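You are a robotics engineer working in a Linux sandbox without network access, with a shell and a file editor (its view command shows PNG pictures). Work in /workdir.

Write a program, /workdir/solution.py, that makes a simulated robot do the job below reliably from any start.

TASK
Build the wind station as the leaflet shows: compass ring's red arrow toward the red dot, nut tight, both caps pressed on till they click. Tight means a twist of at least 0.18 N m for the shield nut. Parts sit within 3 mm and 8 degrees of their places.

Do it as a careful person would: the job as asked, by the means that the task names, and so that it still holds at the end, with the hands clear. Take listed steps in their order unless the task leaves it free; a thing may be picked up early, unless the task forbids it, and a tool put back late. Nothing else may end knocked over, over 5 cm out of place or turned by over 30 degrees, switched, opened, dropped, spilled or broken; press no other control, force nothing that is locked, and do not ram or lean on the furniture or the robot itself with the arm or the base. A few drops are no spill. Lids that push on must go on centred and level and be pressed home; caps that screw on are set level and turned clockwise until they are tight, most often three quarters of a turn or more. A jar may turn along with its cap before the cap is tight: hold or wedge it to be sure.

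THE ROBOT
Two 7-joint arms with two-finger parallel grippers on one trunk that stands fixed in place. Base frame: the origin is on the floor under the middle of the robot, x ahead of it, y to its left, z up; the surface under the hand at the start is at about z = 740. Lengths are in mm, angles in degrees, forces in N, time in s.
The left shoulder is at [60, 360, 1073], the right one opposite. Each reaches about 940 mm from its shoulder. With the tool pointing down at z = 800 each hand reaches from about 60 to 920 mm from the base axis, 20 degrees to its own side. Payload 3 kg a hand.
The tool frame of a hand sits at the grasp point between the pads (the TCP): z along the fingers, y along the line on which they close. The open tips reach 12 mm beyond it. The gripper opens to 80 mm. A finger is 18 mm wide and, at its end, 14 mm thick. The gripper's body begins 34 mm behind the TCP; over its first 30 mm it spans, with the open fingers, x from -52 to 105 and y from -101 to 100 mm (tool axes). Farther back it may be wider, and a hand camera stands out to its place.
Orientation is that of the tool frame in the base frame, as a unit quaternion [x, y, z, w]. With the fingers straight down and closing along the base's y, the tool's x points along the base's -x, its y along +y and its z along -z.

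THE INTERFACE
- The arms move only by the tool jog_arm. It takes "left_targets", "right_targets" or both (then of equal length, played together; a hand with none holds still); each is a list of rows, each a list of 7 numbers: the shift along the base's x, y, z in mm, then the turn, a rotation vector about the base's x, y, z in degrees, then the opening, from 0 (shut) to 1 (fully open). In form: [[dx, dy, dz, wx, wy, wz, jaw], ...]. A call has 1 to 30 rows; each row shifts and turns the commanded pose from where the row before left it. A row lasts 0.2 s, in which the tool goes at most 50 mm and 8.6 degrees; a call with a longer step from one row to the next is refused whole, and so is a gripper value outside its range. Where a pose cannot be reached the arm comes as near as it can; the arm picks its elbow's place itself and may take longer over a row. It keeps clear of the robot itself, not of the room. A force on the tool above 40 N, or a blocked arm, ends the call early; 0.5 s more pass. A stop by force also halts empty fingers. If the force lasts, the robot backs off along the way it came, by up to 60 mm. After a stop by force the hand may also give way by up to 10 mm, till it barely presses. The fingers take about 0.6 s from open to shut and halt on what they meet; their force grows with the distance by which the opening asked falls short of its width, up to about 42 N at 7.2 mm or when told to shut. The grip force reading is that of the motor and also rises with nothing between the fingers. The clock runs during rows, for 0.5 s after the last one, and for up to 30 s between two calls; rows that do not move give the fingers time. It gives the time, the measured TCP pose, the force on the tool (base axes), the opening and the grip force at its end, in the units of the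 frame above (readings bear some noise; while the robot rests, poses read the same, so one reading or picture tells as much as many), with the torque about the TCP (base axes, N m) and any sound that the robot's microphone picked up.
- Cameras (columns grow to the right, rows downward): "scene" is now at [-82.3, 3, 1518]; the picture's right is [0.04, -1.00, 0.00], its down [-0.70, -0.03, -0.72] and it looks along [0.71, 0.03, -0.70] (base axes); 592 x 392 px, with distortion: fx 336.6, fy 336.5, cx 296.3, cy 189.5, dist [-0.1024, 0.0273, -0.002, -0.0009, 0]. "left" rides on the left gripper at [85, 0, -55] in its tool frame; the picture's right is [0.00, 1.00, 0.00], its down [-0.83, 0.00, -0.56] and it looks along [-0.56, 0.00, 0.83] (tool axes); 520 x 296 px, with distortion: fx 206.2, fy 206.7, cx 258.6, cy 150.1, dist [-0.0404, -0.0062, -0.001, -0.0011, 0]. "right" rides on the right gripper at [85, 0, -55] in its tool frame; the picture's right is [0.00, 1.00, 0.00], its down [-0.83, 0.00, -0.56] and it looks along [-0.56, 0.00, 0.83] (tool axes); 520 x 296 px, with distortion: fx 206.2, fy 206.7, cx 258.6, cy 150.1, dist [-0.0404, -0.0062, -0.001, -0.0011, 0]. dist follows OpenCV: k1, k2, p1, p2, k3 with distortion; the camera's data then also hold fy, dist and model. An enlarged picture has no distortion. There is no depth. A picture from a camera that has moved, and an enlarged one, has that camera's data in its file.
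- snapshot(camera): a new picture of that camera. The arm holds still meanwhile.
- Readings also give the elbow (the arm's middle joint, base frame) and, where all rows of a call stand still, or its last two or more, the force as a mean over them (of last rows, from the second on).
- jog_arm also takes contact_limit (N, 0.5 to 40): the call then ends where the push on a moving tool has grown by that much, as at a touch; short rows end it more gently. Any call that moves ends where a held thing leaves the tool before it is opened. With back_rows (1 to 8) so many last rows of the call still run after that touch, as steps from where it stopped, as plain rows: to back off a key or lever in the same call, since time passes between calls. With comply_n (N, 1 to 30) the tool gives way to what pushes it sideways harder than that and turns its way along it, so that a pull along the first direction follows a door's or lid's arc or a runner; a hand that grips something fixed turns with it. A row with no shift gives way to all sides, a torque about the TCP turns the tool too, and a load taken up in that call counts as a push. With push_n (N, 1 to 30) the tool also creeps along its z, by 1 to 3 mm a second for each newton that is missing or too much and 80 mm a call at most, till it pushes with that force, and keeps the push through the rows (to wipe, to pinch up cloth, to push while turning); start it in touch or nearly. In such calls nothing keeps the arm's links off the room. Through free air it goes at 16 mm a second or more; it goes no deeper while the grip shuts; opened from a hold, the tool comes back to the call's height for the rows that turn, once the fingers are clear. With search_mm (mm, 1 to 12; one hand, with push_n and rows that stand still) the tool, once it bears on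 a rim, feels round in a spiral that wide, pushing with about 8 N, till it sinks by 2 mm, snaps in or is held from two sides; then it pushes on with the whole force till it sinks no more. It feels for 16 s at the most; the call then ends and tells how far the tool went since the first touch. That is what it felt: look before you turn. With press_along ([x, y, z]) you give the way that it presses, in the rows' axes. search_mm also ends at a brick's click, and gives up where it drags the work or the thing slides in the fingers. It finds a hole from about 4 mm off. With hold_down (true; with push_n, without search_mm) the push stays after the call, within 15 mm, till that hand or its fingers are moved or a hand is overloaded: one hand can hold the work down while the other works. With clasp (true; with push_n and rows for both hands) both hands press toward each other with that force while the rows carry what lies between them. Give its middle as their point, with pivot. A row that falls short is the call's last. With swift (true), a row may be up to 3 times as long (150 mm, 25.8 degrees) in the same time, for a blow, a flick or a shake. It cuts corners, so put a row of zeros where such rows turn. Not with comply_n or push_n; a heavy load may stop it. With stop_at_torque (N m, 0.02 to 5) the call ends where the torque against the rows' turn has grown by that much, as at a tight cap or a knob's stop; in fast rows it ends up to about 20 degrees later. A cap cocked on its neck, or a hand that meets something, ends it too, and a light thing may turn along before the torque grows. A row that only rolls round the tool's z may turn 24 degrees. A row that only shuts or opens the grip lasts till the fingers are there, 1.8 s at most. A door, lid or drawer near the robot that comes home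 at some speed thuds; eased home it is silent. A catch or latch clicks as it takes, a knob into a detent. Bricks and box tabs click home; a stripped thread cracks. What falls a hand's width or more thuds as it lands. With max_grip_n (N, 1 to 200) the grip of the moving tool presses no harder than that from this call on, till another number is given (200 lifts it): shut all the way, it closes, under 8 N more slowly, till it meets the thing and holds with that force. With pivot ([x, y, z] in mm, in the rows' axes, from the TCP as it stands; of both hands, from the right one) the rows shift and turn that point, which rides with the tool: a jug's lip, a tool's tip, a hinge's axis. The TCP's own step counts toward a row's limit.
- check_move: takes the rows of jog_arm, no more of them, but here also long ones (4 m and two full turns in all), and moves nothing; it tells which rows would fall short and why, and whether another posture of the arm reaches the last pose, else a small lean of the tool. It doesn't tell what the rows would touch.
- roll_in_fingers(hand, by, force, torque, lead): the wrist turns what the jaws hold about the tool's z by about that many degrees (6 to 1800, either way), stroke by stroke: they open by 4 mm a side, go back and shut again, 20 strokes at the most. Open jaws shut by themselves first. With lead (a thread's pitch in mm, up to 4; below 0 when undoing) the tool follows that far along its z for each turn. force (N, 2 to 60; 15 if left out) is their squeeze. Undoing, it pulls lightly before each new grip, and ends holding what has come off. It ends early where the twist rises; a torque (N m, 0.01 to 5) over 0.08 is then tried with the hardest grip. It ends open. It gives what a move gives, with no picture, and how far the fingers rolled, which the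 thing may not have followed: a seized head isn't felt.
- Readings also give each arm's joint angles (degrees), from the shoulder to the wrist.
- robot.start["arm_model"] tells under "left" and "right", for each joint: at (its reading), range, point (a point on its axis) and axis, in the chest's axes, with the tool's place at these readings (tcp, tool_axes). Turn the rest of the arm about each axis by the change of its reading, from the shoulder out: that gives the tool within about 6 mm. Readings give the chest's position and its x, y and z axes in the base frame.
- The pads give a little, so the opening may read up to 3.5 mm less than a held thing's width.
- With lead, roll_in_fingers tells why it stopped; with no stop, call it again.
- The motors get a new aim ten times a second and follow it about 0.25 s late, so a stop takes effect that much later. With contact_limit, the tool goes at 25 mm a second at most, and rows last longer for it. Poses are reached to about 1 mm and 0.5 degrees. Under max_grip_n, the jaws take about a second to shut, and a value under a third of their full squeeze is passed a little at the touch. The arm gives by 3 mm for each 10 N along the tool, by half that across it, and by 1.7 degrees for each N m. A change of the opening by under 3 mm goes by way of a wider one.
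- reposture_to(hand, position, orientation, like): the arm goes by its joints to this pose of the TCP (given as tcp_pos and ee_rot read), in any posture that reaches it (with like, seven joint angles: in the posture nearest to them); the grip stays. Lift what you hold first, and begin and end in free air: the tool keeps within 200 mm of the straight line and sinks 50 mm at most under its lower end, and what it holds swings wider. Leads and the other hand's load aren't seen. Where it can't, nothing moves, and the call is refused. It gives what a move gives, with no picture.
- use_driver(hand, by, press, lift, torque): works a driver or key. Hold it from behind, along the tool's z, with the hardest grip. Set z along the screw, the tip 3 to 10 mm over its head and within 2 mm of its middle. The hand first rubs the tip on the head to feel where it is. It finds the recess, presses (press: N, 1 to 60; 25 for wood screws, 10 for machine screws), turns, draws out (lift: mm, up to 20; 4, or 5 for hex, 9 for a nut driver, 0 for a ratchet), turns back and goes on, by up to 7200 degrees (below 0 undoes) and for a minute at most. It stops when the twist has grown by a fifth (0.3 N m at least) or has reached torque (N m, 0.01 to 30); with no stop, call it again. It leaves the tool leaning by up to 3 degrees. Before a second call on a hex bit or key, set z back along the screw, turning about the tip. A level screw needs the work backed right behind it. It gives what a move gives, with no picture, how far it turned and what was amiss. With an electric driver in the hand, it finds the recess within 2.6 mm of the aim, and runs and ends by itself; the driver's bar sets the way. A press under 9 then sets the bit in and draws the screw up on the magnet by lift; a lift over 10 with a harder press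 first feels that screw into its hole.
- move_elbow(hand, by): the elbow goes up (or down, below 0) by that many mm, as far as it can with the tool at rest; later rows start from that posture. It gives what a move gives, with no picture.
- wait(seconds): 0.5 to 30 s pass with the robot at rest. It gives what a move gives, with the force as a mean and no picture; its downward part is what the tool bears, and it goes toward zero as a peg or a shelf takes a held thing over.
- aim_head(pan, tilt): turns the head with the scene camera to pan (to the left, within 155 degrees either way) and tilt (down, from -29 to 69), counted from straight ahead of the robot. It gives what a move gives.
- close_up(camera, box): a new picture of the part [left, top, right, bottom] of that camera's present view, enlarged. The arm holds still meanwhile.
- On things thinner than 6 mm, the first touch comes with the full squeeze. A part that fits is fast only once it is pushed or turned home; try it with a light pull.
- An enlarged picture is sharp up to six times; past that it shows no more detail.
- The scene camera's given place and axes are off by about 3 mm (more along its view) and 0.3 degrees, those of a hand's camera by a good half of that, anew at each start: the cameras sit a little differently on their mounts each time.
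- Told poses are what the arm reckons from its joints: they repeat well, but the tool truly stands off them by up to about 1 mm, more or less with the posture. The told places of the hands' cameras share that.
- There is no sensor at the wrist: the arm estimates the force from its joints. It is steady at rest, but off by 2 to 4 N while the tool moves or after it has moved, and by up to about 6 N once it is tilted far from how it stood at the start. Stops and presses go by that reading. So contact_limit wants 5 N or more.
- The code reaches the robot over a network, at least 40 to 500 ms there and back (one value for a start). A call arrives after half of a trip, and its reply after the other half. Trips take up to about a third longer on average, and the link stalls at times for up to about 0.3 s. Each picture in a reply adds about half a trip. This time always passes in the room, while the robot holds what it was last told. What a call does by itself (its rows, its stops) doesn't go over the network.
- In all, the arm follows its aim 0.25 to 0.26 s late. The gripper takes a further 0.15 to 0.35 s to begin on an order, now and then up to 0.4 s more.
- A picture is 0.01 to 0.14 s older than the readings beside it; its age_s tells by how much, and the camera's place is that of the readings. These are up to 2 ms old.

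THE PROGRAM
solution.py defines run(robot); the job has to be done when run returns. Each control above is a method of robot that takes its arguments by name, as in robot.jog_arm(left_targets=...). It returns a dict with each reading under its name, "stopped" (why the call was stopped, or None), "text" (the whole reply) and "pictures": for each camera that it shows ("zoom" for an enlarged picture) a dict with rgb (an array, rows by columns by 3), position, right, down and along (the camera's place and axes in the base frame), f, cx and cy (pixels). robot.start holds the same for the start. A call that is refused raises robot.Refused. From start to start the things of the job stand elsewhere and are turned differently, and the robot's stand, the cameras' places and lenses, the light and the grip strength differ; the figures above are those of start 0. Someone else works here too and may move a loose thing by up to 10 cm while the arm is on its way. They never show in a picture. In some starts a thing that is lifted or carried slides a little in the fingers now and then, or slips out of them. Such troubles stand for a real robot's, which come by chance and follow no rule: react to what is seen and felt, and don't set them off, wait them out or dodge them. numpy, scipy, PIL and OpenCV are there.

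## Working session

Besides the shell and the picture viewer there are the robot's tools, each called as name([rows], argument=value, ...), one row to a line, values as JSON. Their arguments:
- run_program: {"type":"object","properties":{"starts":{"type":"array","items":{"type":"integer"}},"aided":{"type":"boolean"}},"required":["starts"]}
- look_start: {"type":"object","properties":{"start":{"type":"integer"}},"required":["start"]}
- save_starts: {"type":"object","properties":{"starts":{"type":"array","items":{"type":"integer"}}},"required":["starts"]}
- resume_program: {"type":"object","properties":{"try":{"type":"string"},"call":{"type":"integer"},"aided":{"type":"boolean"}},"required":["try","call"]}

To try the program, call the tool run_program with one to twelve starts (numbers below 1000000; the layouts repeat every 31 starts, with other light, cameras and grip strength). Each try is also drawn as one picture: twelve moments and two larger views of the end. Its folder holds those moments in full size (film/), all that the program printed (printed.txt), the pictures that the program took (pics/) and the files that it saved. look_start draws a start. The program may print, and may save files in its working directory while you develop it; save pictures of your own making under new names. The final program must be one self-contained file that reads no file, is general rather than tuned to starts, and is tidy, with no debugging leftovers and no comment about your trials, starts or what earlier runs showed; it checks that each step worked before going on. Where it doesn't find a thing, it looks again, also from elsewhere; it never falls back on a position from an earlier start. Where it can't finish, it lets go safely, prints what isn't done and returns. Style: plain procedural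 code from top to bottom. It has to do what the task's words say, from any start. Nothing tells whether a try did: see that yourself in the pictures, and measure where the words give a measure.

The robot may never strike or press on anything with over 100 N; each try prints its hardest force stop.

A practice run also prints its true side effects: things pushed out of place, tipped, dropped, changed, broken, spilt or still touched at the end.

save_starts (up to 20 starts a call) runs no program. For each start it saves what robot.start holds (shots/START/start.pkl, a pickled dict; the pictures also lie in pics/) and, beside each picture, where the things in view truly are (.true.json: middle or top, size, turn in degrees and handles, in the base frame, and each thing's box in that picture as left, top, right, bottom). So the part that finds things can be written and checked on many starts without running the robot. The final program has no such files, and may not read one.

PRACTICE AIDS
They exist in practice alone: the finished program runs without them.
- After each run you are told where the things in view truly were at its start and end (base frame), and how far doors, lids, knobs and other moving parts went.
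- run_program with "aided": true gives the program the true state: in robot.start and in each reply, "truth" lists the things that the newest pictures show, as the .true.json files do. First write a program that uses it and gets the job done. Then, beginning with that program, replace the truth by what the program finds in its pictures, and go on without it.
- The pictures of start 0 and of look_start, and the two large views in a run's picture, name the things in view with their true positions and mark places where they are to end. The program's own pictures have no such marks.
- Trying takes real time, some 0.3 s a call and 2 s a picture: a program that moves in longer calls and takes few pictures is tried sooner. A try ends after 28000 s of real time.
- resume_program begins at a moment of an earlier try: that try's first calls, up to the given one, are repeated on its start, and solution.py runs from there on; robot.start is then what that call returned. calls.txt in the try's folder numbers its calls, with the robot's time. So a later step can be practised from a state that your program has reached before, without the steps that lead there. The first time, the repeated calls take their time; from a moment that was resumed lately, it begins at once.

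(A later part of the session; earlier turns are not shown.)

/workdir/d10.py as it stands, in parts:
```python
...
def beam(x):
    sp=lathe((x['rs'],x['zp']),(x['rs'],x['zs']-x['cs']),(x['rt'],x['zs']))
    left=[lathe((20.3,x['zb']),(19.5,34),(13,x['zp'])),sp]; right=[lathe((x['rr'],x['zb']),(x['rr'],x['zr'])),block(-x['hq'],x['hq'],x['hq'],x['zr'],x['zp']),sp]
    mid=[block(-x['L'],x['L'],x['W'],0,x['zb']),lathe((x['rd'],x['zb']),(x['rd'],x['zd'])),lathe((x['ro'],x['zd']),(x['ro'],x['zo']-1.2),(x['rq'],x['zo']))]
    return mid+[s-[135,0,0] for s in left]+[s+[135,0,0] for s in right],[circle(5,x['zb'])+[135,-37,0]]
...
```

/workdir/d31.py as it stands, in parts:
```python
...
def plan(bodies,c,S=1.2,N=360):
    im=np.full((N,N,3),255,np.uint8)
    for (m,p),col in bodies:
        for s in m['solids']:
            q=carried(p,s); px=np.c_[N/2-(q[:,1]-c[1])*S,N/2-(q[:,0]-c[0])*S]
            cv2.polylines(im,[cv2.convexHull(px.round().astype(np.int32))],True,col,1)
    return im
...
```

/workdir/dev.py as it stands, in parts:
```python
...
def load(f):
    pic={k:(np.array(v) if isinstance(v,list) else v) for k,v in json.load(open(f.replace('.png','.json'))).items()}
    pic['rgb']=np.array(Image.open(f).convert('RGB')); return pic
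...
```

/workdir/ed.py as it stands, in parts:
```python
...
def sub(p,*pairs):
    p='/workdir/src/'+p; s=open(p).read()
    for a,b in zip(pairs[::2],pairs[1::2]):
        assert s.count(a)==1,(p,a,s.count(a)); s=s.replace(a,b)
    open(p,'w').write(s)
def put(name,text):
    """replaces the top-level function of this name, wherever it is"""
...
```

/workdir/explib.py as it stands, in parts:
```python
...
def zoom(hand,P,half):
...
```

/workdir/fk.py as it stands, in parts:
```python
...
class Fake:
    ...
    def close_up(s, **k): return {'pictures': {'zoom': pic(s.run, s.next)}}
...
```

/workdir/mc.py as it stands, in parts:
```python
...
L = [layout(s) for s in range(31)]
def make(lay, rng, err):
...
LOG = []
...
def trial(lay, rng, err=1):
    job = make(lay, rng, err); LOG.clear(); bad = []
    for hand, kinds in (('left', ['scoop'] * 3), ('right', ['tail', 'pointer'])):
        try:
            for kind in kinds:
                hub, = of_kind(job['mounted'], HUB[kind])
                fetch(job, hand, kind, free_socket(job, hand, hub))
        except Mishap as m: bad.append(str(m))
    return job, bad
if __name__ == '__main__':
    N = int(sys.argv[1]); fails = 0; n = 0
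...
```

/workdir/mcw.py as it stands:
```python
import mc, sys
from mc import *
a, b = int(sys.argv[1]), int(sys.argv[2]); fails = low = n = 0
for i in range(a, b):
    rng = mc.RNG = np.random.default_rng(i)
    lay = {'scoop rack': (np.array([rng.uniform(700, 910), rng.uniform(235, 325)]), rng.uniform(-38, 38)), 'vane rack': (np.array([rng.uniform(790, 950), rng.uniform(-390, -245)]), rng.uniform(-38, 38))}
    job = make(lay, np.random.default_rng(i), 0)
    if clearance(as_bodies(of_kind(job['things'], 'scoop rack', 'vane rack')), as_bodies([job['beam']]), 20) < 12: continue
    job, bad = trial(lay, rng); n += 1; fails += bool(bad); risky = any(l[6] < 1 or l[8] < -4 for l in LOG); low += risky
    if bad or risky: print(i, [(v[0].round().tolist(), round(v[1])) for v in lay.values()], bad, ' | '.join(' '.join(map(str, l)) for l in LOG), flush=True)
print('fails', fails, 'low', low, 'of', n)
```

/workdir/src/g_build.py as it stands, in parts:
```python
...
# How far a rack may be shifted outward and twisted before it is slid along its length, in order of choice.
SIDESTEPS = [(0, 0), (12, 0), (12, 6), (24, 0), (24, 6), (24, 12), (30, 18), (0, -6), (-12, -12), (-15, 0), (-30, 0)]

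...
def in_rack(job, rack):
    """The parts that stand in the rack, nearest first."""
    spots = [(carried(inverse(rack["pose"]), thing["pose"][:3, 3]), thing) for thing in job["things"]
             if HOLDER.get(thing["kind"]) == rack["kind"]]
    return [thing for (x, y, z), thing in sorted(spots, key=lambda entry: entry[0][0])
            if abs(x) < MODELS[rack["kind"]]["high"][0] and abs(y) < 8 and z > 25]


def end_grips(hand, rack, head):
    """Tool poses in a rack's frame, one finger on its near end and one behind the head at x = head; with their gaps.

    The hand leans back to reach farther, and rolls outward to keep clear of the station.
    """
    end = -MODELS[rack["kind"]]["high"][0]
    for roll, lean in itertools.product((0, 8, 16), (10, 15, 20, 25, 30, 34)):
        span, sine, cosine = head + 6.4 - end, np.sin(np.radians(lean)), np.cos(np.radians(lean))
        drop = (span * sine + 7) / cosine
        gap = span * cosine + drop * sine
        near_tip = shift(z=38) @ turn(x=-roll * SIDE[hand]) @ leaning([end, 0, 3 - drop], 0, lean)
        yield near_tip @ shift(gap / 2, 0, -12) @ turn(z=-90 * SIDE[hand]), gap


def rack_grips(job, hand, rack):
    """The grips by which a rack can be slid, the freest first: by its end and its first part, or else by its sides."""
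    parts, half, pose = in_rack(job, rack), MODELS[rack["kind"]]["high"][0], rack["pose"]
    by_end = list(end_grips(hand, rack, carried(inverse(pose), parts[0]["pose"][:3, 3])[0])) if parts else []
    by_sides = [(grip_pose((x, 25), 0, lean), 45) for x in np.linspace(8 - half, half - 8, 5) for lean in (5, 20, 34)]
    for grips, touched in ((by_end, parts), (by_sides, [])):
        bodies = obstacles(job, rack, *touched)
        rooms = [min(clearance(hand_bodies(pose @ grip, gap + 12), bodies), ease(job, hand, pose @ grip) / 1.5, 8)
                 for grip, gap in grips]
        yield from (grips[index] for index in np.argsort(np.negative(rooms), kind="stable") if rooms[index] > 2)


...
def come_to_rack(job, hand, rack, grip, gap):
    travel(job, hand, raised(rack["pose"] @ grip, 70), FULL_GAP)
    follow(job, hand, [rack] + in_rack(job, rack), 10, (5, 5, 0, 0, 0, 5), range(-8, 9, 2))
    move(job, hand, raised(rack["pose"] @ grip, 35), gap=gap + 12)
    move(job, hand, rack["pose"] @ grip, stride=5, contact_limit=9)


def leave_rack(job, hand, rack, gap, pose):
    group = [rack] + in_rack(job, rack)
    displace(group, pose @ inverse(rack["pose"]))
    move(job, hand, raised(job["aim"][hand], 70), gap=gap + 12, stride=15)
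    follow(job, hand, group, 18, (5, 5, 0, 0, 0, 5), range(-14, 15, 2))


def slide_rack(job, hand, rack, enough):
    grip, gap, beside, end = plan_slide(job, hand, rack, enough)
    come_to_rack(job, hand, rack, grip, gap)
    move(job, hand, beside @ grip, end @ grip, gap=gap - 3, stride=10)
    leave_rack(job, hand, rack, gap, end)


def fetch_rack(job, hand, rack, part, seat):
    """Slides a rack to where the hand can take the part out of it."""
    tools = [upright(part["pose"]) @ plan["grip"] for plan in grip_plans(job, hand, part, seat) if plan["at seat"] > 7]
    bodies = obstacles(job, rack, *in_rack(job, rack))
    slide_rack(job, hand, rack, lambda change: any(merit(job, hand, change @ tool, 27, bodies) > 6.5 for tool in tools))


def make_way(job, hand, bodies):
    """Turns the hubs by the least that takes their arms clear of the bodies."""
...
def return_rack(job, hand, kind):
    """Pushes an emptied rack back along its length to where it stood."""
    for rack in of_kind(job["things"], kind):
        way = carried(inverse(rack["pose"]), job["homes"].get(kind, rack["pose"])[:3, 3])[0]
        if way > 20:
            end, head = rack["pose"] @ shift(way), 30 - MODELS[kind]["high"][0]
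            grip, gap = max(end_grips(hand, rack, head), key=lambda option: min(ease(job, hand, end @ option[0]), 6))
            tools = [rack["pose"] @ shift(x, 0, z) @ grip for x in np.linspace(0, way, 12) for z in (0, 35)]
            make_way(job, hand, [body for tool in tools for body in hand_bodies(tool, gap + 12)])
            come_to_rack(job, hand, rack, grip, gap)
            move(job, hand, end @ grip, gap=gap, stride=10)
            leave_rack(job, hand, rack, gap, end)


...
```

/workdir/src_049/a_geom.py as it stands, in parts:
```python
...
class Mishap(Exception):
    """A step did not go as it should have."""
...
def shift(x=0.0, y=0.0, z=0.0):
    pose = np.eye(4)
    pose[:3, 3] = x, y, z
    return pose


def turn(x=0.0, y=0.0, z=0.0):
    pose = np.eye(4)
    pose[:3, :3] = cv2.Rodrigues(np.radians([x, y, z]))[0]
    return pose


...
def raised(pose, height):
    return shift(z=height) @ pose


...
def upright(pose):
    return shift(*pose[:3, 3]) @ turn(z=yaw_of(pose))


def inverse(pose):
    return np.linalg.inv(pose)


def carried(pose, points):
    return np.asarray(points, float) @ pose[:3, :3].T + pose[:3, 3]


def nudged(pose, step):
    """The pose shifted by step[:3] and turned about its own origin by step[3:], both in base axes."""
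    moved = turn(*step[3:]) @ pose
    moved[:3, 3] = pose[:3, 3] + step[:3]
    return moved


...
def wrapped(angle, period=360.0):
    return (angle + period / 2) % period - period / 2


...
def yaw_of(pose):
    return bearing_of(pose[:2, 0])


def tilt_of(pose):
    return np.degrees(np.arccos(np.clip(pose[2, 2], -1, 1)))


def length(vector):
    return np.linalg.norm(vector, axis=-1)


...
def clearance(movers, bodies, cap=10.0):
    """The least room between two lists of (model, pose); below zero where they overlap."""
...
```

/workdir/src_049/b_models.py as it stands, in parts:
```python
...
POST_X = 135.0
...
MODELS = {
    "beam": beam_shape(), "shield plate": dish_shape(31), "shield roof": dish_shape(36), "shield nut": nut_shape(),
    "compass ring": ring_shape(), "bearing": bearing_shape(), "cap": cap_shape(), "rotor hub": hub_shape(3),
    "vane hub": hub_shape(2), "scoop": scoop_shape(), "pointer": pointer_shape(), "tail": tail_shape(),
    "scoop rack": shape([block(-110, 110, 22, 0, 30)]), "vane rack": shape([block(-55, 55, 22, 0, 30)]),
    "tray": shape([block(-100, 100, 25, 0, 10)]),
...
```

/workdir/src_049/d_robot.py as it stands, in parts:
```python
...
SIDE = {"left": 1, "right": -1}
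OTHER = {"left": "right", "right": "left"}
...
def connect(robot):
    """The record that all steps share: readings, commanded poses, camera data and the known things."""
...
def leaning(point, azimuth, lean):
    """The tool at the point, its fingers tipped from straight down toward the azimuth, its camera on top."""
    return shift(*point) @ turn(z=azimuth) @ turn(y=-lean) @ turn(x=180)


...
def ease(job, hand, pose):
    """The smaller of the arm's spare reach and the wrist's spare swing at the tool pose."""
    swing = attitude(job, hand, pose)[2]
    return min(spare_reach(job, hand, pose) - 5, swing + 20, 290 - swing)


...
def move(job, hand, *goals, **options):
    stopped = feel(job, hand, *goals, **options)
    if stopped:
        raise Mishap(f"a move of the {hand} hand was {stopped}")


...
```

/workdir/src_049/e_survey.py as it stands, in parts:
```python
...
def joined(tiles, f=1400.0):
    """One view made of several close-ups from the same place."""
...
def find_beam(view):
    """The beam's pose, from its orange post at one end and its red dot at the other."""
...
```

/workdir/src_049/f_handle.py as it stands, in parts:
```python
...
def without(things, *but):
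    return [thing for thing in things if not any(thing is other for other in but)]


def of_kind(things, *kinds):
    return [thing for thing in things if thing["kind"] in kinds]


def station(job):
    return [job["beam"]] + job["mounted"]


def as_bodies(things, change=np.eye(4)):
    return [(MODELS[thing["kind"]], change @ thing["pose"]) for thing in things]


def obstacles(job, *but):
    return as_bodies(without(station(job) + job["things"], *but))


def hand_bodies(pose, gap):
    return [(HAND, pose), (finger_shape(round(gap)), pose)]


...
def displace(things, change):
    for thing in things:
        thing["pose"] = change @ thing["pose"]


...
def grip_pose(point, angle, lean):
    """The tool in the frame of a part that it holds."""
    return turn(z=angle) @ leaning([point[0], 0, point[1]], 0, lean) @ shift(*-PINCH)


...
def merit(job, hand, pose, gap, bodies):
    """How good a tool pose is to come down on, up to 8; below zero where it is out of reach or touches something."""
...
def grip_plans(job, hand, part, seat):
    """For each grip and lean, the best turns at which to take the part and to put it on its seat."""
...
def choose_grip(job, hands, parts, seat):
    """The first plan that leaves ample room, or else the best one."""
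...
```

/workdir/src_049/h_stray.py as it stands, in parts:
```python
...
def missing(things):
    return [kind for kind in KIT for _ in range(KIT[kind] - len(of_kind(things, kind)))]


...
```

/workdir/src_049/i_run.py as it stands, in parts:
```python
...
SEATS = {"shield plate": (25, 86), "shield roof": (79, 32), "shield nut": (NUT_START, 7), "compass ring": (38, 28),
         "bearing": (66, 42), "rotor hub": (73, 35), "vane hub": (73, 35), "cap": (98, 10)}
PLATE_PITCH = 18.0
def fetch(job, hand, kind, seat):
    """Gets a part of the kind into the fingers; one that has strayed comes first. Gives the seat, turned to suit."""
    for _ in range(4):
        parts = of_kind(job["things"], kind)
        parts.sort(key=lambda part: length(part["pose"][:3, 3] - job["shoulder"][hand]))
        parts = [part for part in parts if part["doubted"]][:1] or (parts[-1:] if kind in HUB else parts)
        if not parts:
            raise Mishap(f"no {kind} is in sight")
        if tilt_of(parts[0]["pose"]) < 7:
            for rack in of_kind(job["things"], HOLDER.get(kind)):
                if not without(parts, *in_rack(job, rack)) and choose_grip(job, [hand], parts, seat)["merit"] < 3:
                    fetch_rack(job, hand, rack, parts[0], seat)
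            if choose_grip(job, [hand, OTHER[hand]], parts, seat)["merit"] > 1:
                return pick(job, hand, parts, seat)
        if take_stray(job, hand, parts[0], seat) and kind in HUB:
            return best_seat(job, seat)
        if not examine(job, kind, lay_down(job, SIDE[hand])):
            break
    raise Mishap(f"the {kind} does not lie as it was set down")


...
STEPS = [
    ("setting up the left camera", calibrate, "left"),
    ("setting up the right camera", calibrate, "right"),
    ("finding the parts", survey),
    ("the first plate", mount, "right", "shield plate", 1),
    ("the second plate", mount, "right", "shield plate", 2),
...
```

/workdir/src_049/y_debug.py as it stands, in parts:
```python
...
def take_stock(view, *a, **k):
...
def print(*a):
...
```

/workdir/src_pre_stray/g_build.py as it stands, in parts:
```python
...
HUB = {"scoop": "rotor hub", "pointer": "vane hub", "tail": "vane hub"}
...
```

```bash
cd /workdir && python3 - <<'E'
from ed import *
sub('g_build.py','''        rooms = [min(clearance(hand_bodies(pose @ grip, gap + 12), bodies), ease(job, hand, pose @ grip) / 1.5, 8)
                 for grip, gap in grips]
        yield from (grips[index] for index in np.argsort(np.negative(rooms), kind="stable") if rooms[index] > 2)
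''','''        merits = np.array([int(merit(job, hand, pose @ grip, gap + 12, bodies)) for grip, gap in grips])
        yield from (grips[index] for index in np.argsort(-merits, kind="stable") if merits[index] > 1)
''','''            end, head = rack["pose"] @ shift(way), 30 - MODELS[kind]["high"][0]
            grip, gap = max(end_grips(hand, rack, head), key=lambda option: min(ease(job, hand, end @ option[0]), 6))
            tools = [rack["pose"] @ shift(x, 0, z) @ grip for x in np.linspace(0, way, 12) for z in (0, 35)]
            make_way(job, hand, [body for tool in tools for body in hand_bodies(tool, gap + 12)])
            come_to_rack(job, hand, rack, grip, gap)
            move(job, hand, end @ grip, gap=gap, stride=10)
            leave_rack(job, hand, rack, gap, end)
''','''            poses = [rack["pose"] @ shift(x) for x in np.linspace(0, way, 12)]
            bodies = obstacles(job, rack, *in_rack(job, rack), *of_kind(job["mounted"], *HUB))
            grips = list(end_grips(hand, rack, 30 - MODELS[kind]["high"][0]))
            grip, gap = grips[np.argmax([min(int(merit(job, hand, pose @ grip, gap + 12, bodies)) for pose in poses)
                                         for grip, gap in grips])]
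            tools = [raised(pose @ grip, height) for pose in poses for height in (0, 35)]
            make_way(job, hand, [body for tool in tools for body in hand_bodies(tool, gap + 12)])
            come_to_rack(job, hand, rack, grip, gap)
            move(job, hand, poses[-1] @ grip, gap=gap, stride=10)
            leave_rack(job, hand, rack, gap, poses[-1])
''','''(0, -6), (-12, -12), (-15, 0), (-30, 0)]''','''(0, -6), (-12, -12), (-15, 0), (-30, 0),
             (36, 24)]''')
E
cat > d62.py <<'E'
import mc
from mc import *
job=make(L[0],np.random.default_rng(0),0)
for hand,k in (('left','scoop rack'),('right','vane rack')):
    rack,=of_kind(job['things'],k); parts=in_rack(job,rack)
    print(k,[(round(clearance(hand_bodies(rack['pose']@g,w+12)[:1],as_bodies(parts),30)),round(clearance(hand_bodies(rack['pose']@g,w+12)[1:],as_bodies(parts+[rack]),30),1)) for g,w in end_grips(hand,rack,carried(inverse(rack['pose']),parts[0]['pose'][:3,3])[0])])
def stray(job,hand,part,seat):
    print(part['kind'], part['pose'][:2,3].round(), [ (p['hand'],round(p['merit'],1),round(p['at seat'],1)) for p in grip_plans(job,hand,part,seat)]); raise Mishap('stray needed')
off.take_stray=stray
for i in (217,220,247):
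    rng = mc.RNG = np.random.default_rng(i)
    lay = {'scoop rack': (np.array([rng.uniform(700, 910), rng.uniform(235, 325)]), rng.uniform(-38, 38)), 'vane rack': (np.array([rng.uniform(790, 950), rng.uniform(-390, -245)]), rng.uniform(-38, 38))}
    print(trial(lay,rng)[1],LOG)
E
python3 d62.py; grep -n "def take_stray" -A32 src/h_stray.py
```

```text
scoop rack [(19, np.float64(5.1)), (18, np.float64(5.5)), (18, np.float64(5.3)), (18, np.float64(4.8)), (17, np.float64(4.4)), (16, np.float64(3.8)), (16, np.float64(4.5)), (15, np.float64(5.2)), (14, np.float64(5.3)), (14, np.float64(4.8)), (14, np.float64(4.4)), (15, np.float64(3.8)), (13, np.float64(4.0)), (13, np.float64(4.7)), (13, np.float64(5.1)), (13, np.float64(4.8)), (13, np.float64(4.4)), (12, np.float64(4.0))]
vane rack [(30, np.float64(5.1)), (29, np.float64(5.2)), (27, np.float64(5.1)), (25, np.float64(4.8)), (24, np.float64(4.2)), (24, np.float64(4.2)), (25, np.float64(4.5)), (27, np.float64(5.1)), (26, np.float64(5.1)), (24, np.float64(4.8)), (23, np.float64(4.2)), (23, np.float64(4.2)), (19, np.float64(4.0)), (21, np.float64(4.6)), (24, np.float64(5.1)), (23, np.float64(4.8)), (22, np.float64(4.2)), (20, np.float64(4.2))]
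tail [ 892. -339.] [('right', np.float64(-7.8), np.float64(17.8)), ('right', np.float64(-13.9), np.float64(20.5)), ('right', np.float64(-2.7), np.float64(14.3)), ('right', np.float64(-19.8), np.float64(20.4)), ('right', np.float64(0.8), np.float64(12.1))]
['stray needed'] [('s', 'end', 10, 0, 150, 'room', 10, 'ease', 86), ('v', 'end', 10, 0, 30, 'room', 10, 'ease', 25)]
tail [ 883. -367.] [('right', np.float64(-5.6), np.float64(17.9)), ('right', np.float64(-9.7), np.float64(20.5)), ('right', np.float64(-2.4), np.float64(14.3)), ('right', np.float64(-13.8), np.float64(20.4)), ('right', np.float64(-0.5), np.float64(12.1))]
['stray needed'] [('s', 'end', 10, 0, 167, 'room', 10, 'ease', 56), ('s', 'end', 10, 0, 62, 'room', 10, 'ease', 149), ('v', 'end', 25, 0, 105, 'room', 10, 'ease', 26)]
tail [ 845. -323.] [('right', np.float64(-12.7), np.float64(17.8)), ('right', np.float64(-5.0), np.float64(20.5)), ('right', np.float64(-20.9), np.float64(14.3)), ('right', np.float64(0.9), np.float64(20.4)), ('right', np.float64(-28.2), np.float64(12.1))]
['stray needed'] [('s', 'end', 10, 0, 105, 'room', 10, 'ease', 115), ('v', 'end', 10, 0, 75, 'room', 10, 'ease', 44)]
305:def take_stray(job, hand, part, seat):
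306-    """Lifts a part that lies anyhow, and passes it on if that helps. Tells whether it is then held as it suits."""
307-    ways = all_holds(job, hand, part, seat)
308-    lift = choose_lift(job, part, ways, obstacles(job))
309-    if not lift:
310-        make_room(job, part, ways)
311-        raise Mishap(f"the {part['kind']} lay where no hand could lift it")
312-    hand, way, goal = lift
313-    goal = come_to_stray(job, hand, part, goal, way["width"] + NARROW)
314-    grasp(job, hand, part, goal, way["width"], way["width"] + NARROW)
315-    move(job, hand, raised(job["aim"][hand], 10), raised(goal, 10) @ shift(z=-45), stride=6, contact_limit=12)
316-    askew = length(step_between(goal, part["pose"] @ way["grip"])[3:]) + 5
317-    held = job["load"]["held"] = inverse(tool_pose(job, hand)) @ sight_load(job, hand, (askew, 24, askew))
318-    if hand not in way["suits"]:
319-        way, pose = plan_pass(job, hand, inverse(held), way["width"], ways)
320-        if way:
321-            hand_over(job, way, pose)
322-    return bool(way)
323-
324-
325-# ---------------------------------------------------------------- looking at everything
326-
327-def find_base(job, view):
328-    """Finds the beam in the head camera's view; if it is new or has moved, measures it with a hand's camera."""
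329-    old, pose, support = job["beam"] and job["beam"]["pose"], None, 0
330-    if job["beam"]:
331-        pose, support = search(MODELS["beam"], [old @ turn(z=angle) for angle in (0, -2, 2, -4, 4)],
332-                               dict(view, screens=as_bodies(job["mounted"])), 15, (4, 4, 0, 0, 0, 1))
333-        if support > 0.35 and length(step_between(old, pose) * [1, 1, 0, 0, 0, 2.4]) < 4:
334-            return
335-    if support <= 0.35:
336-        pose, support = find_beam(view)
337-    if support < 0.25:
```

```bash
cd /workdir && python3 - <<'E'
from ed import *
sub('g_build.py','''def fetch_rack(job, hand, rack, part, seat):
    """Slides a rack to where the hand can take the part out of it."""
    tools = [upright(part["pose"]) @ plan["grip"] for plan in grip_plans(job, hand, part, seat) if plan["at seat"] > 7]
    bodies = obstacles(job, rack, *in_rack(job, rack))
    slide_rack(job, hand, rack, lambda change: any(merit(job, hand, change @ tool, 27, bodies) > 6.5 for tool in tools))
''','''def fetch_rack(job, hand, rack, parts, seat):
    """Slides a rack, if need be, to where the hand can take the first of the parts out of it."""
    def enough(change):
        return any(merit(job, hand, change @ upright(parts[0]["pose"]) @ grip, 27, bodies) > 6.5 for grip in grips)

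    bodies = obstacles(job, rack, *in_rack(job, rack))
    for least in (3, 2, 1):
        if without(parts, *in_rack(job, rack)) or choose_grip(job, [hand], parts, seat)["merit"] > least:
            return
        grips = [plan["grip"] for plan in grip_plans(job, hand, parts[0], seat) if plan["at seat"] > 7]
        slide_rack(job, hand, rack, enough)
''')
sub('i_run.py','''                if not without(parts, *in_rack(job, rack)) and choose_grip(job, [hand], parts, seat)["merit"] < 3:
                    fetch_rack(job, hand, rack, parts[0], seat)
''','''                fetch_rack(job, hand, rack, parts, seat)
''')
s=open('mc.py').read()
s=s.replace('''    return job, bad
''','''    for hand, kind in (('left', 'scoop rack'), ('right', 'vane rack')):
        return_rack(job, hand, kind)
    return job, bad
def come(job, hand, rack, grip, gap):
    job['g'] = grip
def leave(job, hand, rack, gap, end):
    grip = job['g']; way = carried(inverse(rack['pose']), end[:3, 3])[0]; home = job['homes'][rack['kind']]
    room = min(clearance(hand_bodies(raised(rack['pose'] @ shift(x) @ grip, z), gap + 12) + [(MODELS[rack['kind']], rack['pose'] @ shift(x))], obstacles(job, rack, *in_rack(job, rack))) for z in (0, 20, 40) for x in np.linspace(0, way, 20))
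    LOG.append((rack['kind'][0], 'back', round(180 - tilt_of(grip)), round(np.degrees(np.arcsin(abs(grip[1, 2])))), '%.0f/%.0f' % (length((end - home)[:2, 3]), wrapped(yaw_of(end) - yaw_of(home))), 'room', round(float(room)), 'ease', round(float(ease(job, hand, end @ grip)))))
off.come_to_rack, off.leave_rack, off.move = come, leave, lambda *a, **k: None
''')
open('mc.py','w').write(s)
E
grep -n "fetch_rack\|slide_rack\|rack_grips\|end_grips" src/*.py | cut -c1-120
(OMP_NUM_THREADS=1 python3 mcw.py 0 250 > /tmp/a.txt & OMP_NUM_THREADS=1 python3 mcw.py 250 500 > /tmp/b.txt; wait); cat /tmp/a.txt /tmp/b.txt | sed 's/s end 10 0 [0-9]* room 10 ease [0-9]*//g; s/s back 10 0 [-0-9/]* room 10 ease [0-9]*//; s/\.0//g' | cut -c1-220; python3 mc.py 30 "[0,12,13,18]"
```

```text
src/g_build.py:131:def end_grips(hand, rack, head):
src/g_build.py:145:def rack_grips(job, hand, rack):
src/g_build.py:148:    by_end = list(end_grips(hand, rack, carried(inverse(pose), parts[0]["pose"][:3, 3])[0])) if parts
src/g_build.py:161:    group, start, grips = [rack] + in_rack(job, rack), rack["pose"], list(rack_grips(job, hand, rack)
src/g_build.py:196:def slide_rack(job, hand, rack, enough):
src/g_build.py:203:def fetch_rack(job, hand, rack, parts, seat):
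src/g_build.py:213:        slide_rack(job, hand, rack, enough)
src/g_build.py:232:            grips = list(end_grips(hand, rack, 30 - MODELS[kind]["high"][0]))
src/h_stray.py:302:                return slide_rack(job, hand, rack, lambda change: clearance(as_bodies(group, change),
src/i_run.py:19:                fetch_rack(job, hand, rack, parts, seat)
103 [([766, 255], -24), ([928, -266], -30)] ['the vane rack cannot be slid as far as needed'] 
165 [([797, 287], 21), ([941, -265], -29)] ['the vane rack cannot be slid as far as needed']  | 
222 [([779, 298], 17), ([929, -260], -32)] ['the vane rack cannot be slid as far as needed']  | 
237 [([800, 243], -22), ([916, -270], -32)] ['the vane rack cannot be slid as far as needed']  | 
fails 4 low 0 of 241
433 [([778, 289], -19), ([918, -273], -36)] ['the vane rack cannot be slid as far as needed'] 
496 [([894, 264], -15), ([948, -272], -32)] ['the vane rack cannot be slid as far as needed']  | 
fails 2 low 0 of 237
0 0 [] s end 10 0 30 room 10 ease 130 | v end 26 7 152 room 10 ease 20 | v end 10 0 106 room 10 ease 122 | s back 10 0 1/0 room 10 ease 130 | v back 25 0 17/5 room 10 ease 11 1
0 28 [] s end 10 0 30 room 10 ease 130 | v end 21 8 240 room 10 ease 11 | v end 10 0 77 room 10 ease 136 | s back 10 0 3/-1 room 10 ease 129 | v back 25 15 2/1 room 1 ease 13 1
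12 0 [] s end 10 0 184 room 6 ease 41 | s end 10 0 63 room 10 ease 154 | s back 10 0 19/-7 room 8 ease 62 1
12 2 [] s end 10 0 184 room 5 ease 41 | s end 10 0 63 room 10 ease 155 | s back 10 0 26/-4 room 1 ease 61 1
13 0 [] s end 10 0 165 room 10 ease 71 | v end 10 0 135 room 7 ease 61 | s back 10 0 4/-0 room 10 ease 77 | v back 10 0 2/2 room 10 ease 51 1
18 0 [] s end 10 0 137 room 10 ease 73 | s end 10 0 76 room 10 ease 154 | s back 10 0 13/-6 room 10 ease 94 1
fails 0 of 120
```

```bash
cd /workdir && cat > d63.py <<'E'
import mc
from mc import *
for i in (103,165,222,237,433,496):
    rng = mc.RNG = np.random.default_rng(i)
    lay = {'scoop rack': (np.array([rng.uniform(700, 910), rng.uniform(235, 325)]), rng.uniform(-38, 38)), 'vane rack': (np.array([rng.uniform(790, 950), rng.uniform(-390, -245)]), rng.uniform(-38, 38))}
    job=make(lay,rng,1); rack,=of_kind(job['things'],'vane rack'); parts=in_rack(job,rack)
    print(i,PP(rack['pose']),PP(job['beam']['pose']),len(list(rack_grips(job,'right',rack))),[int(merit(job,'right',rack['pose']@g,w+12,obstacles(job,rack,*parts))) for g,w in end_grips('right',rack,-30)])
E
python3 d63.py; sed -i 's/itertools.product((0, 8, 16), (10/itertools.product((0, 8, 16, 24), (10/' src/g_build.py; python3 d63.py; python3 d62.py | head -2 | sed 's/np.float64//g' | cut -c200-
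```

```text
(5.1)), (13, (4.8)), (13, (4.4)), (12, (4.0)), (11, (3.5)), (10, (4.1)), (9, (4.7)), (9, (4.8)), (9, (4.4)), (10, (4.2))]
5.1)), (23, (4.8)), (22, (4.2)), (20, (4.2)), (12, (3.5)), (15, (4.0)), (17, (4.6)), (19, (4.8)), (20, (4.2)), (20, (4.2))]Traceback (most recent call last):
  File "/workdir/d63.py", line 7, in <module>
    print(i,PP(rack['pose']),PP(job['beam']['pose']),len(list(rack_grips(job,'right',rack))),[int(merit(job,'right',rack['pose']@g,w+12,obstacles(job,rack,*parts))) for g,w in end_grips('right',rack,-30)])
            ^^
NameError: name 'PP' is not defined. Did you mean: 'P'?
Traceback (most recent call last):
  File "/workdir/d63.py", line 7, in <module>
    print(i,PP(rack['pose']),PP(job['beam']['pose']),len(list(rack_grips(job,'right',rack))),[int(merit(job,'right',rack['pose']@g,w+12,obstacles(job,rack,*parts))) for g,w in end_grips('right',rack,-30)])
            ^^
NameError: name 'PP' is not defined. Did you mean: 'P'?
```

```bash
cd /workdir && sed -i 's/^from mc import \*/from mc import *\nfrom fk import PP/' d63.py && python3 d63.py; for i in 103 165 222 237 433 496; do python3 mcw.py $i $((i+1)) | cut -c1-250; done
```

```text
103 [926.8 -264.2 740.0 | y-31 p0.0 r0.0] [827.9 -33.0 740.0 | y-91 p0.0 r0.0] 0 [-15, -5, -14, -17, -18, -19, -1, -8, -13, -15, -17, -18, -2, -5, -10, -13, -16, -17, 0, -3, -6, -12, -15, -17]
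165 [939.8 -265.1 740.0 | y-28 p0.0 r0.0] [826.3 -32.3 740.0 | y-91 p0.0 r0.0] 2 [-24, -14, -4, -14, -17, -19, -11, -2, -7, -13, -17, -19, 0, 0, -5, -13, -15, -17, 6, 3, -4, -11, -15, -17]
222 [938.1 -261.7 740.0 | y-33 p0.0 r0.0] [827.5 -35.0 740.0 | y-90 p0.0 r0.0] 0 [-26, -17, -8, -1, -21, -21, -12, -3, -14, -17, -19, -20, 0, -8, -13, -16, -18, -20, -1, -6, -10, -14, -18, -19]
237 [915.1 -272.4 740.0 | y-31 p0.0 r0.0] [828.5 -39.3 740.0 | y-90 p0.0 r0.0] 2 [-4, -14, -15, -15, -15, -12, -6, -7, -9, -10, -11, -12, -1, -2, -4, -5, -7, -9, 2, 0, 0, -3, -7, -9]
433 [922.9 -272.2 740.0 | y-35 p0.0 r0.0] [827.9 -32.3 740.0 | y-91 p0.0 r0.0] 0 [-13, -4, -14, -17, -19, -20, -4, -9, -13, -14, -17, -19, -3, -5, -10, -13, -16, -18, 0, -4, -7, -13, -16, -18]
496 [946.5 -268.3 740.0 | y-32 p0.0 r0.0] [828.3 -35.9 740.0 | y-90 p0.0 r0.0] 0 [-32, -22, -13, -6, -20, -21, -18, -9, -1, -14, -19, -20, -6, -3, -8, -15, -19, -20, 1, -2, -7, -15, -19, -20]
103 [([766.0, 255.0], -24), ([928.0, -266.0], -30)] ['the vane rack cannot be slid as far as needed'] 
fails 1 low 0 of 1
fails 0 low 0 of 1
222 [([779.0, 298.0], 17), ([929.0, -260.0], -32)] ['the vane rack cannot be slid as far as needed'] s end 10 0 30 room 10 ease 134 | s back 10 0 10/3 room 10 ease 136
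fails 1 low 0 of 1
fails 0 low 0 of 1
433 [([778.0, 289.0], -19), ([918.0, -273.0], -36)] ['the vane rack cannot be slid as far as needed'] 
fails 1 low 0 of 1
496 [([894.0, 264.0], -15), ([948.0, -272.0], -32)] ['the vane rack cannot be slid as far as needed'] s end 10 0 135 room 10 ease 78 | s back 10 0 7/3 room 10 ease 77
fails 1 low 0 of 1
```

```bash
cd /workdir && python3 - <<'E'
from ed import *
put('end_grips','''def end_grips(hand, rack, head, swing=0):
    """Tool poses in a rack's frame, one finger on its near end and one behind the head at x = head; with their gaps.

    The hand leans back to reach farther; it rolls and swings outward to keep clear of the station.
    """
    along, across = turn(z=swing)[:2, 0]
    to_end = (head + MODELS[rack["kind"]]["high"][0] + 8 * across) / along
    span = to_end + 6.4 * (along + across)
    for roll, lean in itertools.product((0, 8, 16), (10, 15, 20, 25, 30, 34)):
        cosine, sine = turn(z=lean)[:2, 0]
        drop = (span * sine + 7) / cosine
        gap = span * cosine + drop * sine
        at_head = shift(head, 0, 38) @ turn(z=-swing * SIDE[hand]) @ turn(x=-roll * SIDE[hand])
        near_tip = at_head @ leaning([-to_end, 0, 3 - drop], 0, lean)
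        yield near_tip @ shift(gap / 2, 0, -12) @ turn(z=-90 * SIDE[hand]), gap
''')
put('rack_grips','''def rack_grips(job, hand, rack):
    """The grips by which a rack can be slid, the freest first: by its end and its first part, or else by its sides."""
    parts, half, pose = in_rack(job, rack), MODELS[rack["kind"]]["high"][0], rack["pose"]
    by_end = [(list(end_grips(hand, rack, carried(inverse(pose), part["pose"][:3, 3])[0], swing)), parts)
              for part in parts[:1] for swing in (0, 18)]
    by_sides = [(grip_pose((x, 25), 0, lean), 45) for x in np.linspace(8 - half, half - 8, 5) for lean in (5, 20, 34)]
    for grips, touched in by_end + [(by_sides, [])]:
        bodies = obstacles(job, rack, *touched)
        merits = np.array([int(merit(job, hand, pose @ grip, gap + 12, bodies)) for grip, gap in grips])
        yield from (grips[index] for index in np.argsort(-merits, kind="stable") if merits[index] > 1)
''')
E
python3 d62.py | head -2 | sed 's/np.float64//g' | cut -c1-150
(OMP_NUM_THREADS=1 python3 mcw.py 0 400 > /tmp/a.txt & OMP_NUM_THREADS=1 python3 mcw.py 400 800 > /tmp/b.txt; wait); cat /tmp/a.txt /tmp/b.txt | sed 's/s end 10 0 [0-9]* room 10 ease [0-9]*//g; s/s back 10 0 [-0-9/]* room 10 ease [0-9]*//; s/\.0//g' | cut -c1-220; sed -n 160,186p src/g_build.py
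```

```text
scoop rack [(19, (5.1)), (18, (5.5)), (18, (5.3)), (18, (4.8)), (17, (4.4)), (16, (3.8)), (16, (4.5)), (15, (5.2)), (14, (5.3)), (14, (4.8)), (14, (4.
vane rack [(30, (5.1)), (29, (5.2)), (27, (5.1)), (25, (4.8)), (24, (4.2)), (24, (4.2)), (25, (4.5)), (27, (5.1)), (26, (5.1)), (24, (4.8)), (23, (4.2
fails 0 low 0 of 384
fails 0 low 0 of 374
def plan_slide(job, hand, rack, enough):
    """The least slide of a rack that is enough, which is a test on the change of its pose.

    Gives the tool in the rack's frame, its gap, and the rack's poses aside of where it stands and at the end.
    """
    group, start, grips = [rack] + in_rack(job, rack), rack["pose"], list(rack_grips(job, hand, rack))
    home = job["homes"].setdefault(rack["kind"], start)
    drawn = carried(inverse(start), home[:3, 3])[0]
    limits = [(body, min(clearance(as_bodies(group), [body]) - 1.5, 6)) for body in obstacles(job, *group)]
    for aside, twist in SIDESTEPS:
        line = home @ shift(y=aside * SIDE[hand]) @ turn(z=-twist * SIDE[hand])
        usable = [(grip, gap) for grip, gap in grips
                  if gap < 66 and min(ease(job, hand, pose @ grip) for pose in (start, line @ shift(-drawn))) > 4]
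        for (grip, gap), step in itertools.product(usable[:1], (15, -15)):
            for way in np.arange(drawn, 320 if step > 0 else -30, step):
                end = line @ shift(-way)
                moving = as_bodies(group, end @ inverse(start)) + hand_bodies(end @ grip, gap + 12)
                overhang = TABLE_FRONT - carried(end, MODELS[rack["kind"]]["corners"])[:, 0].min()
                touches = any(clearance(moving, [body]) < limit for body, limit in limits)
                if touches or overhang > 20 or ease(job, hand, end @ grip) < 2:
                    break
                if enough(end @ inverse(start)):
                    return grip, gap, line @ shift(-drawn), end
    raise Mishap(f"the {rack['kind']} cannot be slid as far as needed")


def come_to_rack(job, hand, rack, grip, gap):
```

```bash
cd /workdir && cat > mcp.py <<'E'
"""Monte Carlo of all grips before the scoops"""
import mc
from mc import *
from fk import Fake
import glob
def stock(s):
    run = sorted(d for d in glob.glob('runs/03[3-69]_start*') if int(d.split('start')[1]) % 31 == s)[0][5:]
    R = Fake(run, s); job = connect(R); tiles = []
    ns = [int(f.split('/')[-1][:3]) for f in sorted(glob.glob(f'runs/{run}/pics/*zoom.json')) if json.load(open(f))['position'][2] > 1400][:6]
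    for n in ns:
        R.next = n; tiles.append(close_up(job, 'scene', [[700, 0, 740]], 140))
    view = joined(tiles); beam, _ = find_beam(view)
    view['pose'] = shift(830 - beam[0, 3], -30 - beam[1, 3]) @ view['pose']
    known = [(MODELS['beam'], shift(830, -30, 740) @ turn(z=-90))]
    h = take_stock(view, ['scoop rack', 'tray'], known); h += take_stock(view, ['vane rack'], known + as_bodies(h))
    return h + take_stock(view, missing([]), known)
import os
if not os.path.exists('stocks.pkl'): pickle.dump([stock(s) for s in range(31)], open('stocks.pkl', 'wb'))
S = pickle.load(open('stocks.pkl', 'rb'))
if __name__ == '__main__':
  for s in eval(sys.argv[2]):
    low = {}
    for i in range(int(sys.argv[1])):
        rng = np.random.default_rng(s * 100 + i)
        job = copy.deepcopy(base); job.update(things=copy.deepcopy(S[s]), mounted=[], beam={'kind': 'beam', 'pose': shift(830, -30, 740) @ turn(z=-90)})
        for t in job['things']: t['pose'] = nudged(t['pose'], np.r_[rng.normal(0, 2, 2), 0, 0, 0, rng.normal(0, 2)])
        for name, action, *a in STEPS[3:16]:
            if action is tighten:
                displace(station(job), shift(rng.normal(-1.5, 2), -abs(rng.normal(0, 6)))); continue
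            hand, kind, number = (a + [1])[:3]
            post = 0 if kind.startswith('shield') else -POST_X * SIDE[hand]
            seat = job['beam']['pose'] @ shift(post, 0, SEATS[kind][0] + PLATE_PITCH * (number - 1) * (kind == 'shield plate')) @ turn(z=-90)
            parts = sorted(of_kind(job['things'], kind), key=lambda part: length(part["pose"][:3, 3] - job["shoulder"][hand]))
            plan = choose_grip(job, [hand, OTHER[hand]], parts, seat)
            low.setdefault(name, []).append((round(float(plan['merit']), 1), plan['hand'][0] if plan['hand'] != hand else ''))
            job['things'] = without(job['things'], plan['part']); job['mounted'].append({'kind': kind, 'pose': plan['seat']})
    print(s, len(S[s]), {k: sorted(v)[:3] for k, v in low.items() if min(v)[0] < 3.5}, {k: sum(bool(h) for _, h in v) for k, v in low.items() if any(h for _, h in v)}, flush=True)
E
python3 mcp.py 0 "[]"; (OMP_NUM_THREADS=1 timeout 500 python3 mcp.py 12 "range(0,16)" > /tmp/a.txt &  OMP_NUM_THREADS=1 timeout 500 python3 mcp.py 12 "range(16,31)" > /tmp/b.txt; wait); cat /tmp/a.txt /tmp/b.txt | sed "s/, '')/)/g" | cut -c1-200; python3 build.py final && python3 lint.py && python3 build.py e0.py; sed -i 's/"\\n" \* 2300/"\\n" * 1900/' src/y_debug.py
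```

```text
Still running in the background as job /tmp/bash_jobs.1000/86cf4734306f (pid 16604).
```

run_program(starts=[77066,155000])

```text
start 77066: the program ran to its end; ended at 1291 s after 590 calls; force stops 0; side effects: none; picture: runs/053_start77066/film.png
truly, at the start (base frame, mm): spindle bearing middle [636.0, 63.0, 753.0], turned -98.0 degrees; spindle bearing middle [629.0, 14.0, 753.0], turned -98.0 degrees; rotor hub middle [624.0, 155.0, 752.0], turned -76.0 degrees; wind scoop middle [709.0, 313.0, 775.0], turned 102.0 degrees; wind scoop middle [782.0, 328.0, 775.0], turned 102.0 degrees; wind scoop middle [855.0, 344.0, 775.0], turned 102.0 degrees; compass ring middle [627.0, -185.0, 745.0], turned -45.0 degrees; vane hub middle [658.0, -304.0, 752.0], turned -79.0 degrees; vane tail middle [962.0, -305.0, 785.0], turned -106.0 degrees; vane pointer middle [907.0, -277.0, 768.0], turned -106.0 degrees; shield plate middle [717.0, 106.0, 751.0], turned -82.0 degrees; shield plate middle [731.0, -36.0, 751.0], turned -78.0 degrees; shield plate middle [730.0, -131.0, 751.0], turned -103.0 degrees; shield roof middle [824.0, -305.0, 751.0], turned -104.0 degrees; spindle cap middle [621.0, -35.0, 758.0], turned -98.0 degrees; spindle cap middle [614.0, -85.0, 758.0], turned -98.0 degrees
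truly, at the end (base frame, mm): spindle bearing middle [830.0, 101.0, 809.0], turned -97.0 degrees; spindle bearing middle [829.0, -169.0, 809.0], turned -136.0 degrees; rotor hub middle [826.0, 103.0, 825.0], turned 151.0 degrees; wind scoop middle [882.0, 124.0, 836.0], turned 31.0 degrees; wind scoop middle [784.0, 134.0, 836.0], turned 151.0 degrees; wind scoop middle [825.0, 44.0, 836.0], turned -89.0 degrees; compass ring middle [828.0, -169.0, 783.0], turned 90.0 degrees; vane hub middle [829.0, -169.0, 825.0], turned -90.0 degrees; vane tail middle [829.0, -228.0, 846.0], turned -90.0 degrees; vane pointer middle [829.0, -123.0, 829.0], turned 90.0 degrees; shield plate middle [830.0, -34.0, 812.0], turned -97.0 degrees; shield plate middle [830.0, -34.0, 794.0], turned -79.0 degrees; shield plate middle [829.0, -34.0, 776.0], turned -103.0 degrees; shield roof middle [830.0, -34.0, 830.0], turned -92.0 degrees; spindle cap middle [830.0, 101.0, 846.0], turned -83.0 degrees; spindle cap middle [829.0, -169.0, 846.0], turned -39.0 degrees
 q[-38, -11, 20, 145, 5, 46, -133] {'seconds': 0.5} 
CHECKPOINT end clock 1291.2





































































































































































































































































































































































































































































































































































































































































































































































































































































































































































































































































































































































































































































































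






















































































































































































































































































































































































































































































































































































































































































































































































































































































































































































































































































 TROUBLES [(11, 'a move of the right hand was stopped in row 1 (right hand): the held thing left the tool; ')] step 26

start 155000: the program ran to its end; ended at 974 s after 496 calls; force stops 0; side effects: none; picture: runs/053_start155000/film.png
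truly, at the start (base frame, mm): spindle bearing middle [636.0, 63.0, 753.0], turned -98.0 degrees; spindle bearing middle [629.0, 14.0, 753.0], turned -98.0 degrees; rotor hub middle [624.0, 155.0, 752.0], turned -76.0 degrees; wind scoop middle [709.0, 313.0, 775.0], turned 102.0 degrees; wind scoop middle [782.0, 328.0, 775.0], turned 102.0 degrees; wind scoop middle [855.0, 344.0, 775.0], turned 102.0 degrees; compass ring middle [627.0, -185.0, 745.0], turned -45.0 degrees; vane hub middle [658.0, -304.0, 752.0], turned -79.0 degrees; vane tail middle [962.0, -305.0, 785.0], turned -106.0 degrees; vane pointer middle [907.0, -277.0, 768.0], turned -106.0 degrees; shield plate middle [717.0, 106.0, 751.0], turned -82.0 degrees; shield plate middle [731.0, -36.0, 751.0], turned -78.0 degrees; shield plate middle [730.0, -131.0, 751.0], turned -103.0 degrees; shield roof middle [824.0, -305.0, 751.0], turned -104.0 degrees; spindle cap middle [621.0, -35.0, 758.0], turned -98.0 degrees; spindle cap middle [614.0, -85.0, 758.0], turned -98.0 degrees
truly, at the end (base frame, mm): spindle bearing middle [829.0, 100.0, 809.0], turned -83.0 degrees; spindle bearing middle [828.0, -170.0, 809.0], turned -134.0 degrees; rotor hub middle [825.0, 102.0, 825.0], turned 150.0 degrees; wind scoop middle [881.0, 123.0, 836.0], turned 30.0 degrees; wind scoop middle [783.0, 134.0, 836.0], turned 150.0 degrees; wind scoop middle [822.0, 43.0, 836.0], turned -90.0 degrees; compass ring middle [828.0, -170.0, 783.0], turned 90.0 degrees; vane hub middle [828.0, -170.0, 825.0], turned -90.0 degrees; vane tail middle [828.0, -228.0, 846.0], turned -90.0 degrees; vane pointer middle [828.0, -123.0, 829.0], turned 90.0 degrees; shield plate middle [828.0, -34.0, 812.0], turned -96.0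 degrees; shield plate middle [828.0, -34.0, 794.0], turned -79.0 degrees; shield plate middle [828.0, -35.0, 776.0], turned -103.0 degrees; shield roof middle [828.0, -34.0, 830.0], turned -93.0 degrees; spindle cap middle [829.0, 100.0, 846.0], turned -84.0 degrees; spindle cap middle [828.0, -170.0, 846.0], turned -38.0 degrees
tion is built.
  973.6 r wai [479.6, -500.0, 980.6] F[1.4, 1.2, -0.3] T[0.06, 0.2, 0.13] w46.0 g0 q[-39, -11, 20, 145, 6, 46, -133] {'seconds': 0.5} 
CHECKPOINT end clock 973.6


































































































































































































































































































































































































































































































































































































































































































































































































































































































































































































































































































































































































































































































































































































































































































































































































































































































































































































































































































































































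

























































































































































































































































































































































































































 TROUBLES None step 26
```

```bash
cd /workdir; cat /tmp/bash_jobs.1000/86cf4734306f/stdout /tmp/bash_jobs.1000/86cf4734306f/stderr; ls -la --time-style=full-iso /tmp/bash_jobs.1000/86cf4734306f/ stocks.pkl solution.py runs/053*/solution.py runs/053*/printed.txt; ls -d runs/05[1-3]*; cmp solution.py runs/053_start77066/solution.py; grep -c swing=0 runs/053_start*/solution.py; grep -a DRAG runs/053*/printed.txt
```

```text
0 20 {} {}
1 20 {} {}
2 20 {} {}
3 20 {} {}
4 20 {} {}
5 20 {} {}
6 20 {} {}
7 20 {} {}
8 20 {} {}
9 20 {} {}
10 20 {} {}
11 20 {} {}
12 18 {} {}
13 20 {} {}
14 20 {} {}
15 20 {} {}
16 20 {} {}
17 20 {} {}
18 20 {} {}
19 20 {} {}
20 20 {} {}
21 20 {} {}
22 20 {} {}
23 20 {} {}
24 20 {} {}
25 20 {} {}
26 20 {} {}
27 20 {} {}
28 20 {} {}
29 20 {} {}
30 20 {} {}
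2004 lines
unused globals: ['run']
shadows across in end_grips
2220 lines
-rw-r--r-- 1 agent agent  74976 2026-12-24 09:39:48.197014330 +0000 runs/053_start155000/printed.txt
-rw-r--r-- 1 agent agent 106045 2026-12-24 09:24:31.532525693 +0000 runs/053_start155000/solution.py
-rw-r--r-- 1 agent agent  88659 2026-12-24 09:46:05.990504444 +0000 runs/053_start77066/printed.txt
-rw-r--r-- 1 agent agent 106045 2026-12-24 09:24:30.552492187 +0000 runs/053_start77066/solution.py
-rw-r--r-- 1 agent agent 106045 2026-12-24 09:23:47.172164587 +0000 solution.py
-rw-r--r-- 1 agent agent 107312 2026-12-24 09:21:02.599784376 +0000 stocks.pkl

/tmp/bash_jobs.1000/86cf4734306f/:
total 24
drwx------ 2 agent agent 4096 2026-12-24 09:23:47.181635753 +0000 .
drwx------ 6 agent agent 4096 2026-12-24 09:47:01.197206028 +0000 ..
-rw-r--r-- 1 agent agent    6 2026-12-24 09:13:58.829295054 +0000 pid
-rw-r--r-- 1 agent agent    2 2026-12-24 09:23:47.181635753 +0000 rc
-rw-r--r-- 1 agent agent    0 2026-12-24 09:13:58.829295054 +0000 stderr
-rw-r--r-- 1 agent agent  436 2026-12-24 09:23:47.172164587 +0000 stdout
-rw-r--r-- 1 agent agent  313 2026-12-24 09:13:58.829295054 +0000 waiter
runs/053_start155000
runs/053_start77066
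runs/053_start155000/solution.py:1
runs/053_start77066/solution.py:1
runs/053_start155000/printed.txt:DRAG [780.00 296.00 740.00 | y12.0 p0.0 r0.0] [780.00 296.00 740.00 | y12.0 p0.0 r0.0] [750.66 289.75 740.00 | y12.0 p0.0 r0.0] 10 44
runs/053_start155000/printed.txt:DRAG [942.70 -266.39 740.00 | y-15.9 p0.0 r0.0] [939.42 -277.93 740.00 | y-9.9 p0.0 r0.0] [791.64 -252.23 740.00 | y-9.9 p0.0 r0.0] 21 37
runs/053_start155000/printed.txt:DRAG [792.56 -253.15 740.00 | y-10.5 p0.0 r0.0] [791.61 -252.22 740.00 | y-9.9 p0.0 r0.0] [688.16 -234.23 740.00 | y-9.9 p0.0 r0.0] 10 34
runs/053_start77066/printed.txt:DRAG [781.39 296.41 740.00 | y12.1 p0.0 r0.0] [781.39 296.41 740.00 | y12.1 p0.0 r0.0] [752.06 290.15 740.00 | y12.1 p0.0 r0.0] 10 44
runs/053_start77066/printed.txt:DRAG [942.62 -262.50 740.00 | y-15.9 p0.0 r0.0] [939.34 -274.04 740.00 | y-9.9 p0.0 r0.0] [791.57 -248.27 740.00 | y-9.9 p0.0 r0.0] 21 37
runs/053_start77066/printed.txt:DRAG [792.00 -248.97 740.00 | y-10.7 p0.0 r0.0] [791.06 -248.18 740.00 | y-9.9 p0.0 r0.0] [687.62 -230.14 740.00 | y-9.9 p0.0 r0.0] 10 34
```

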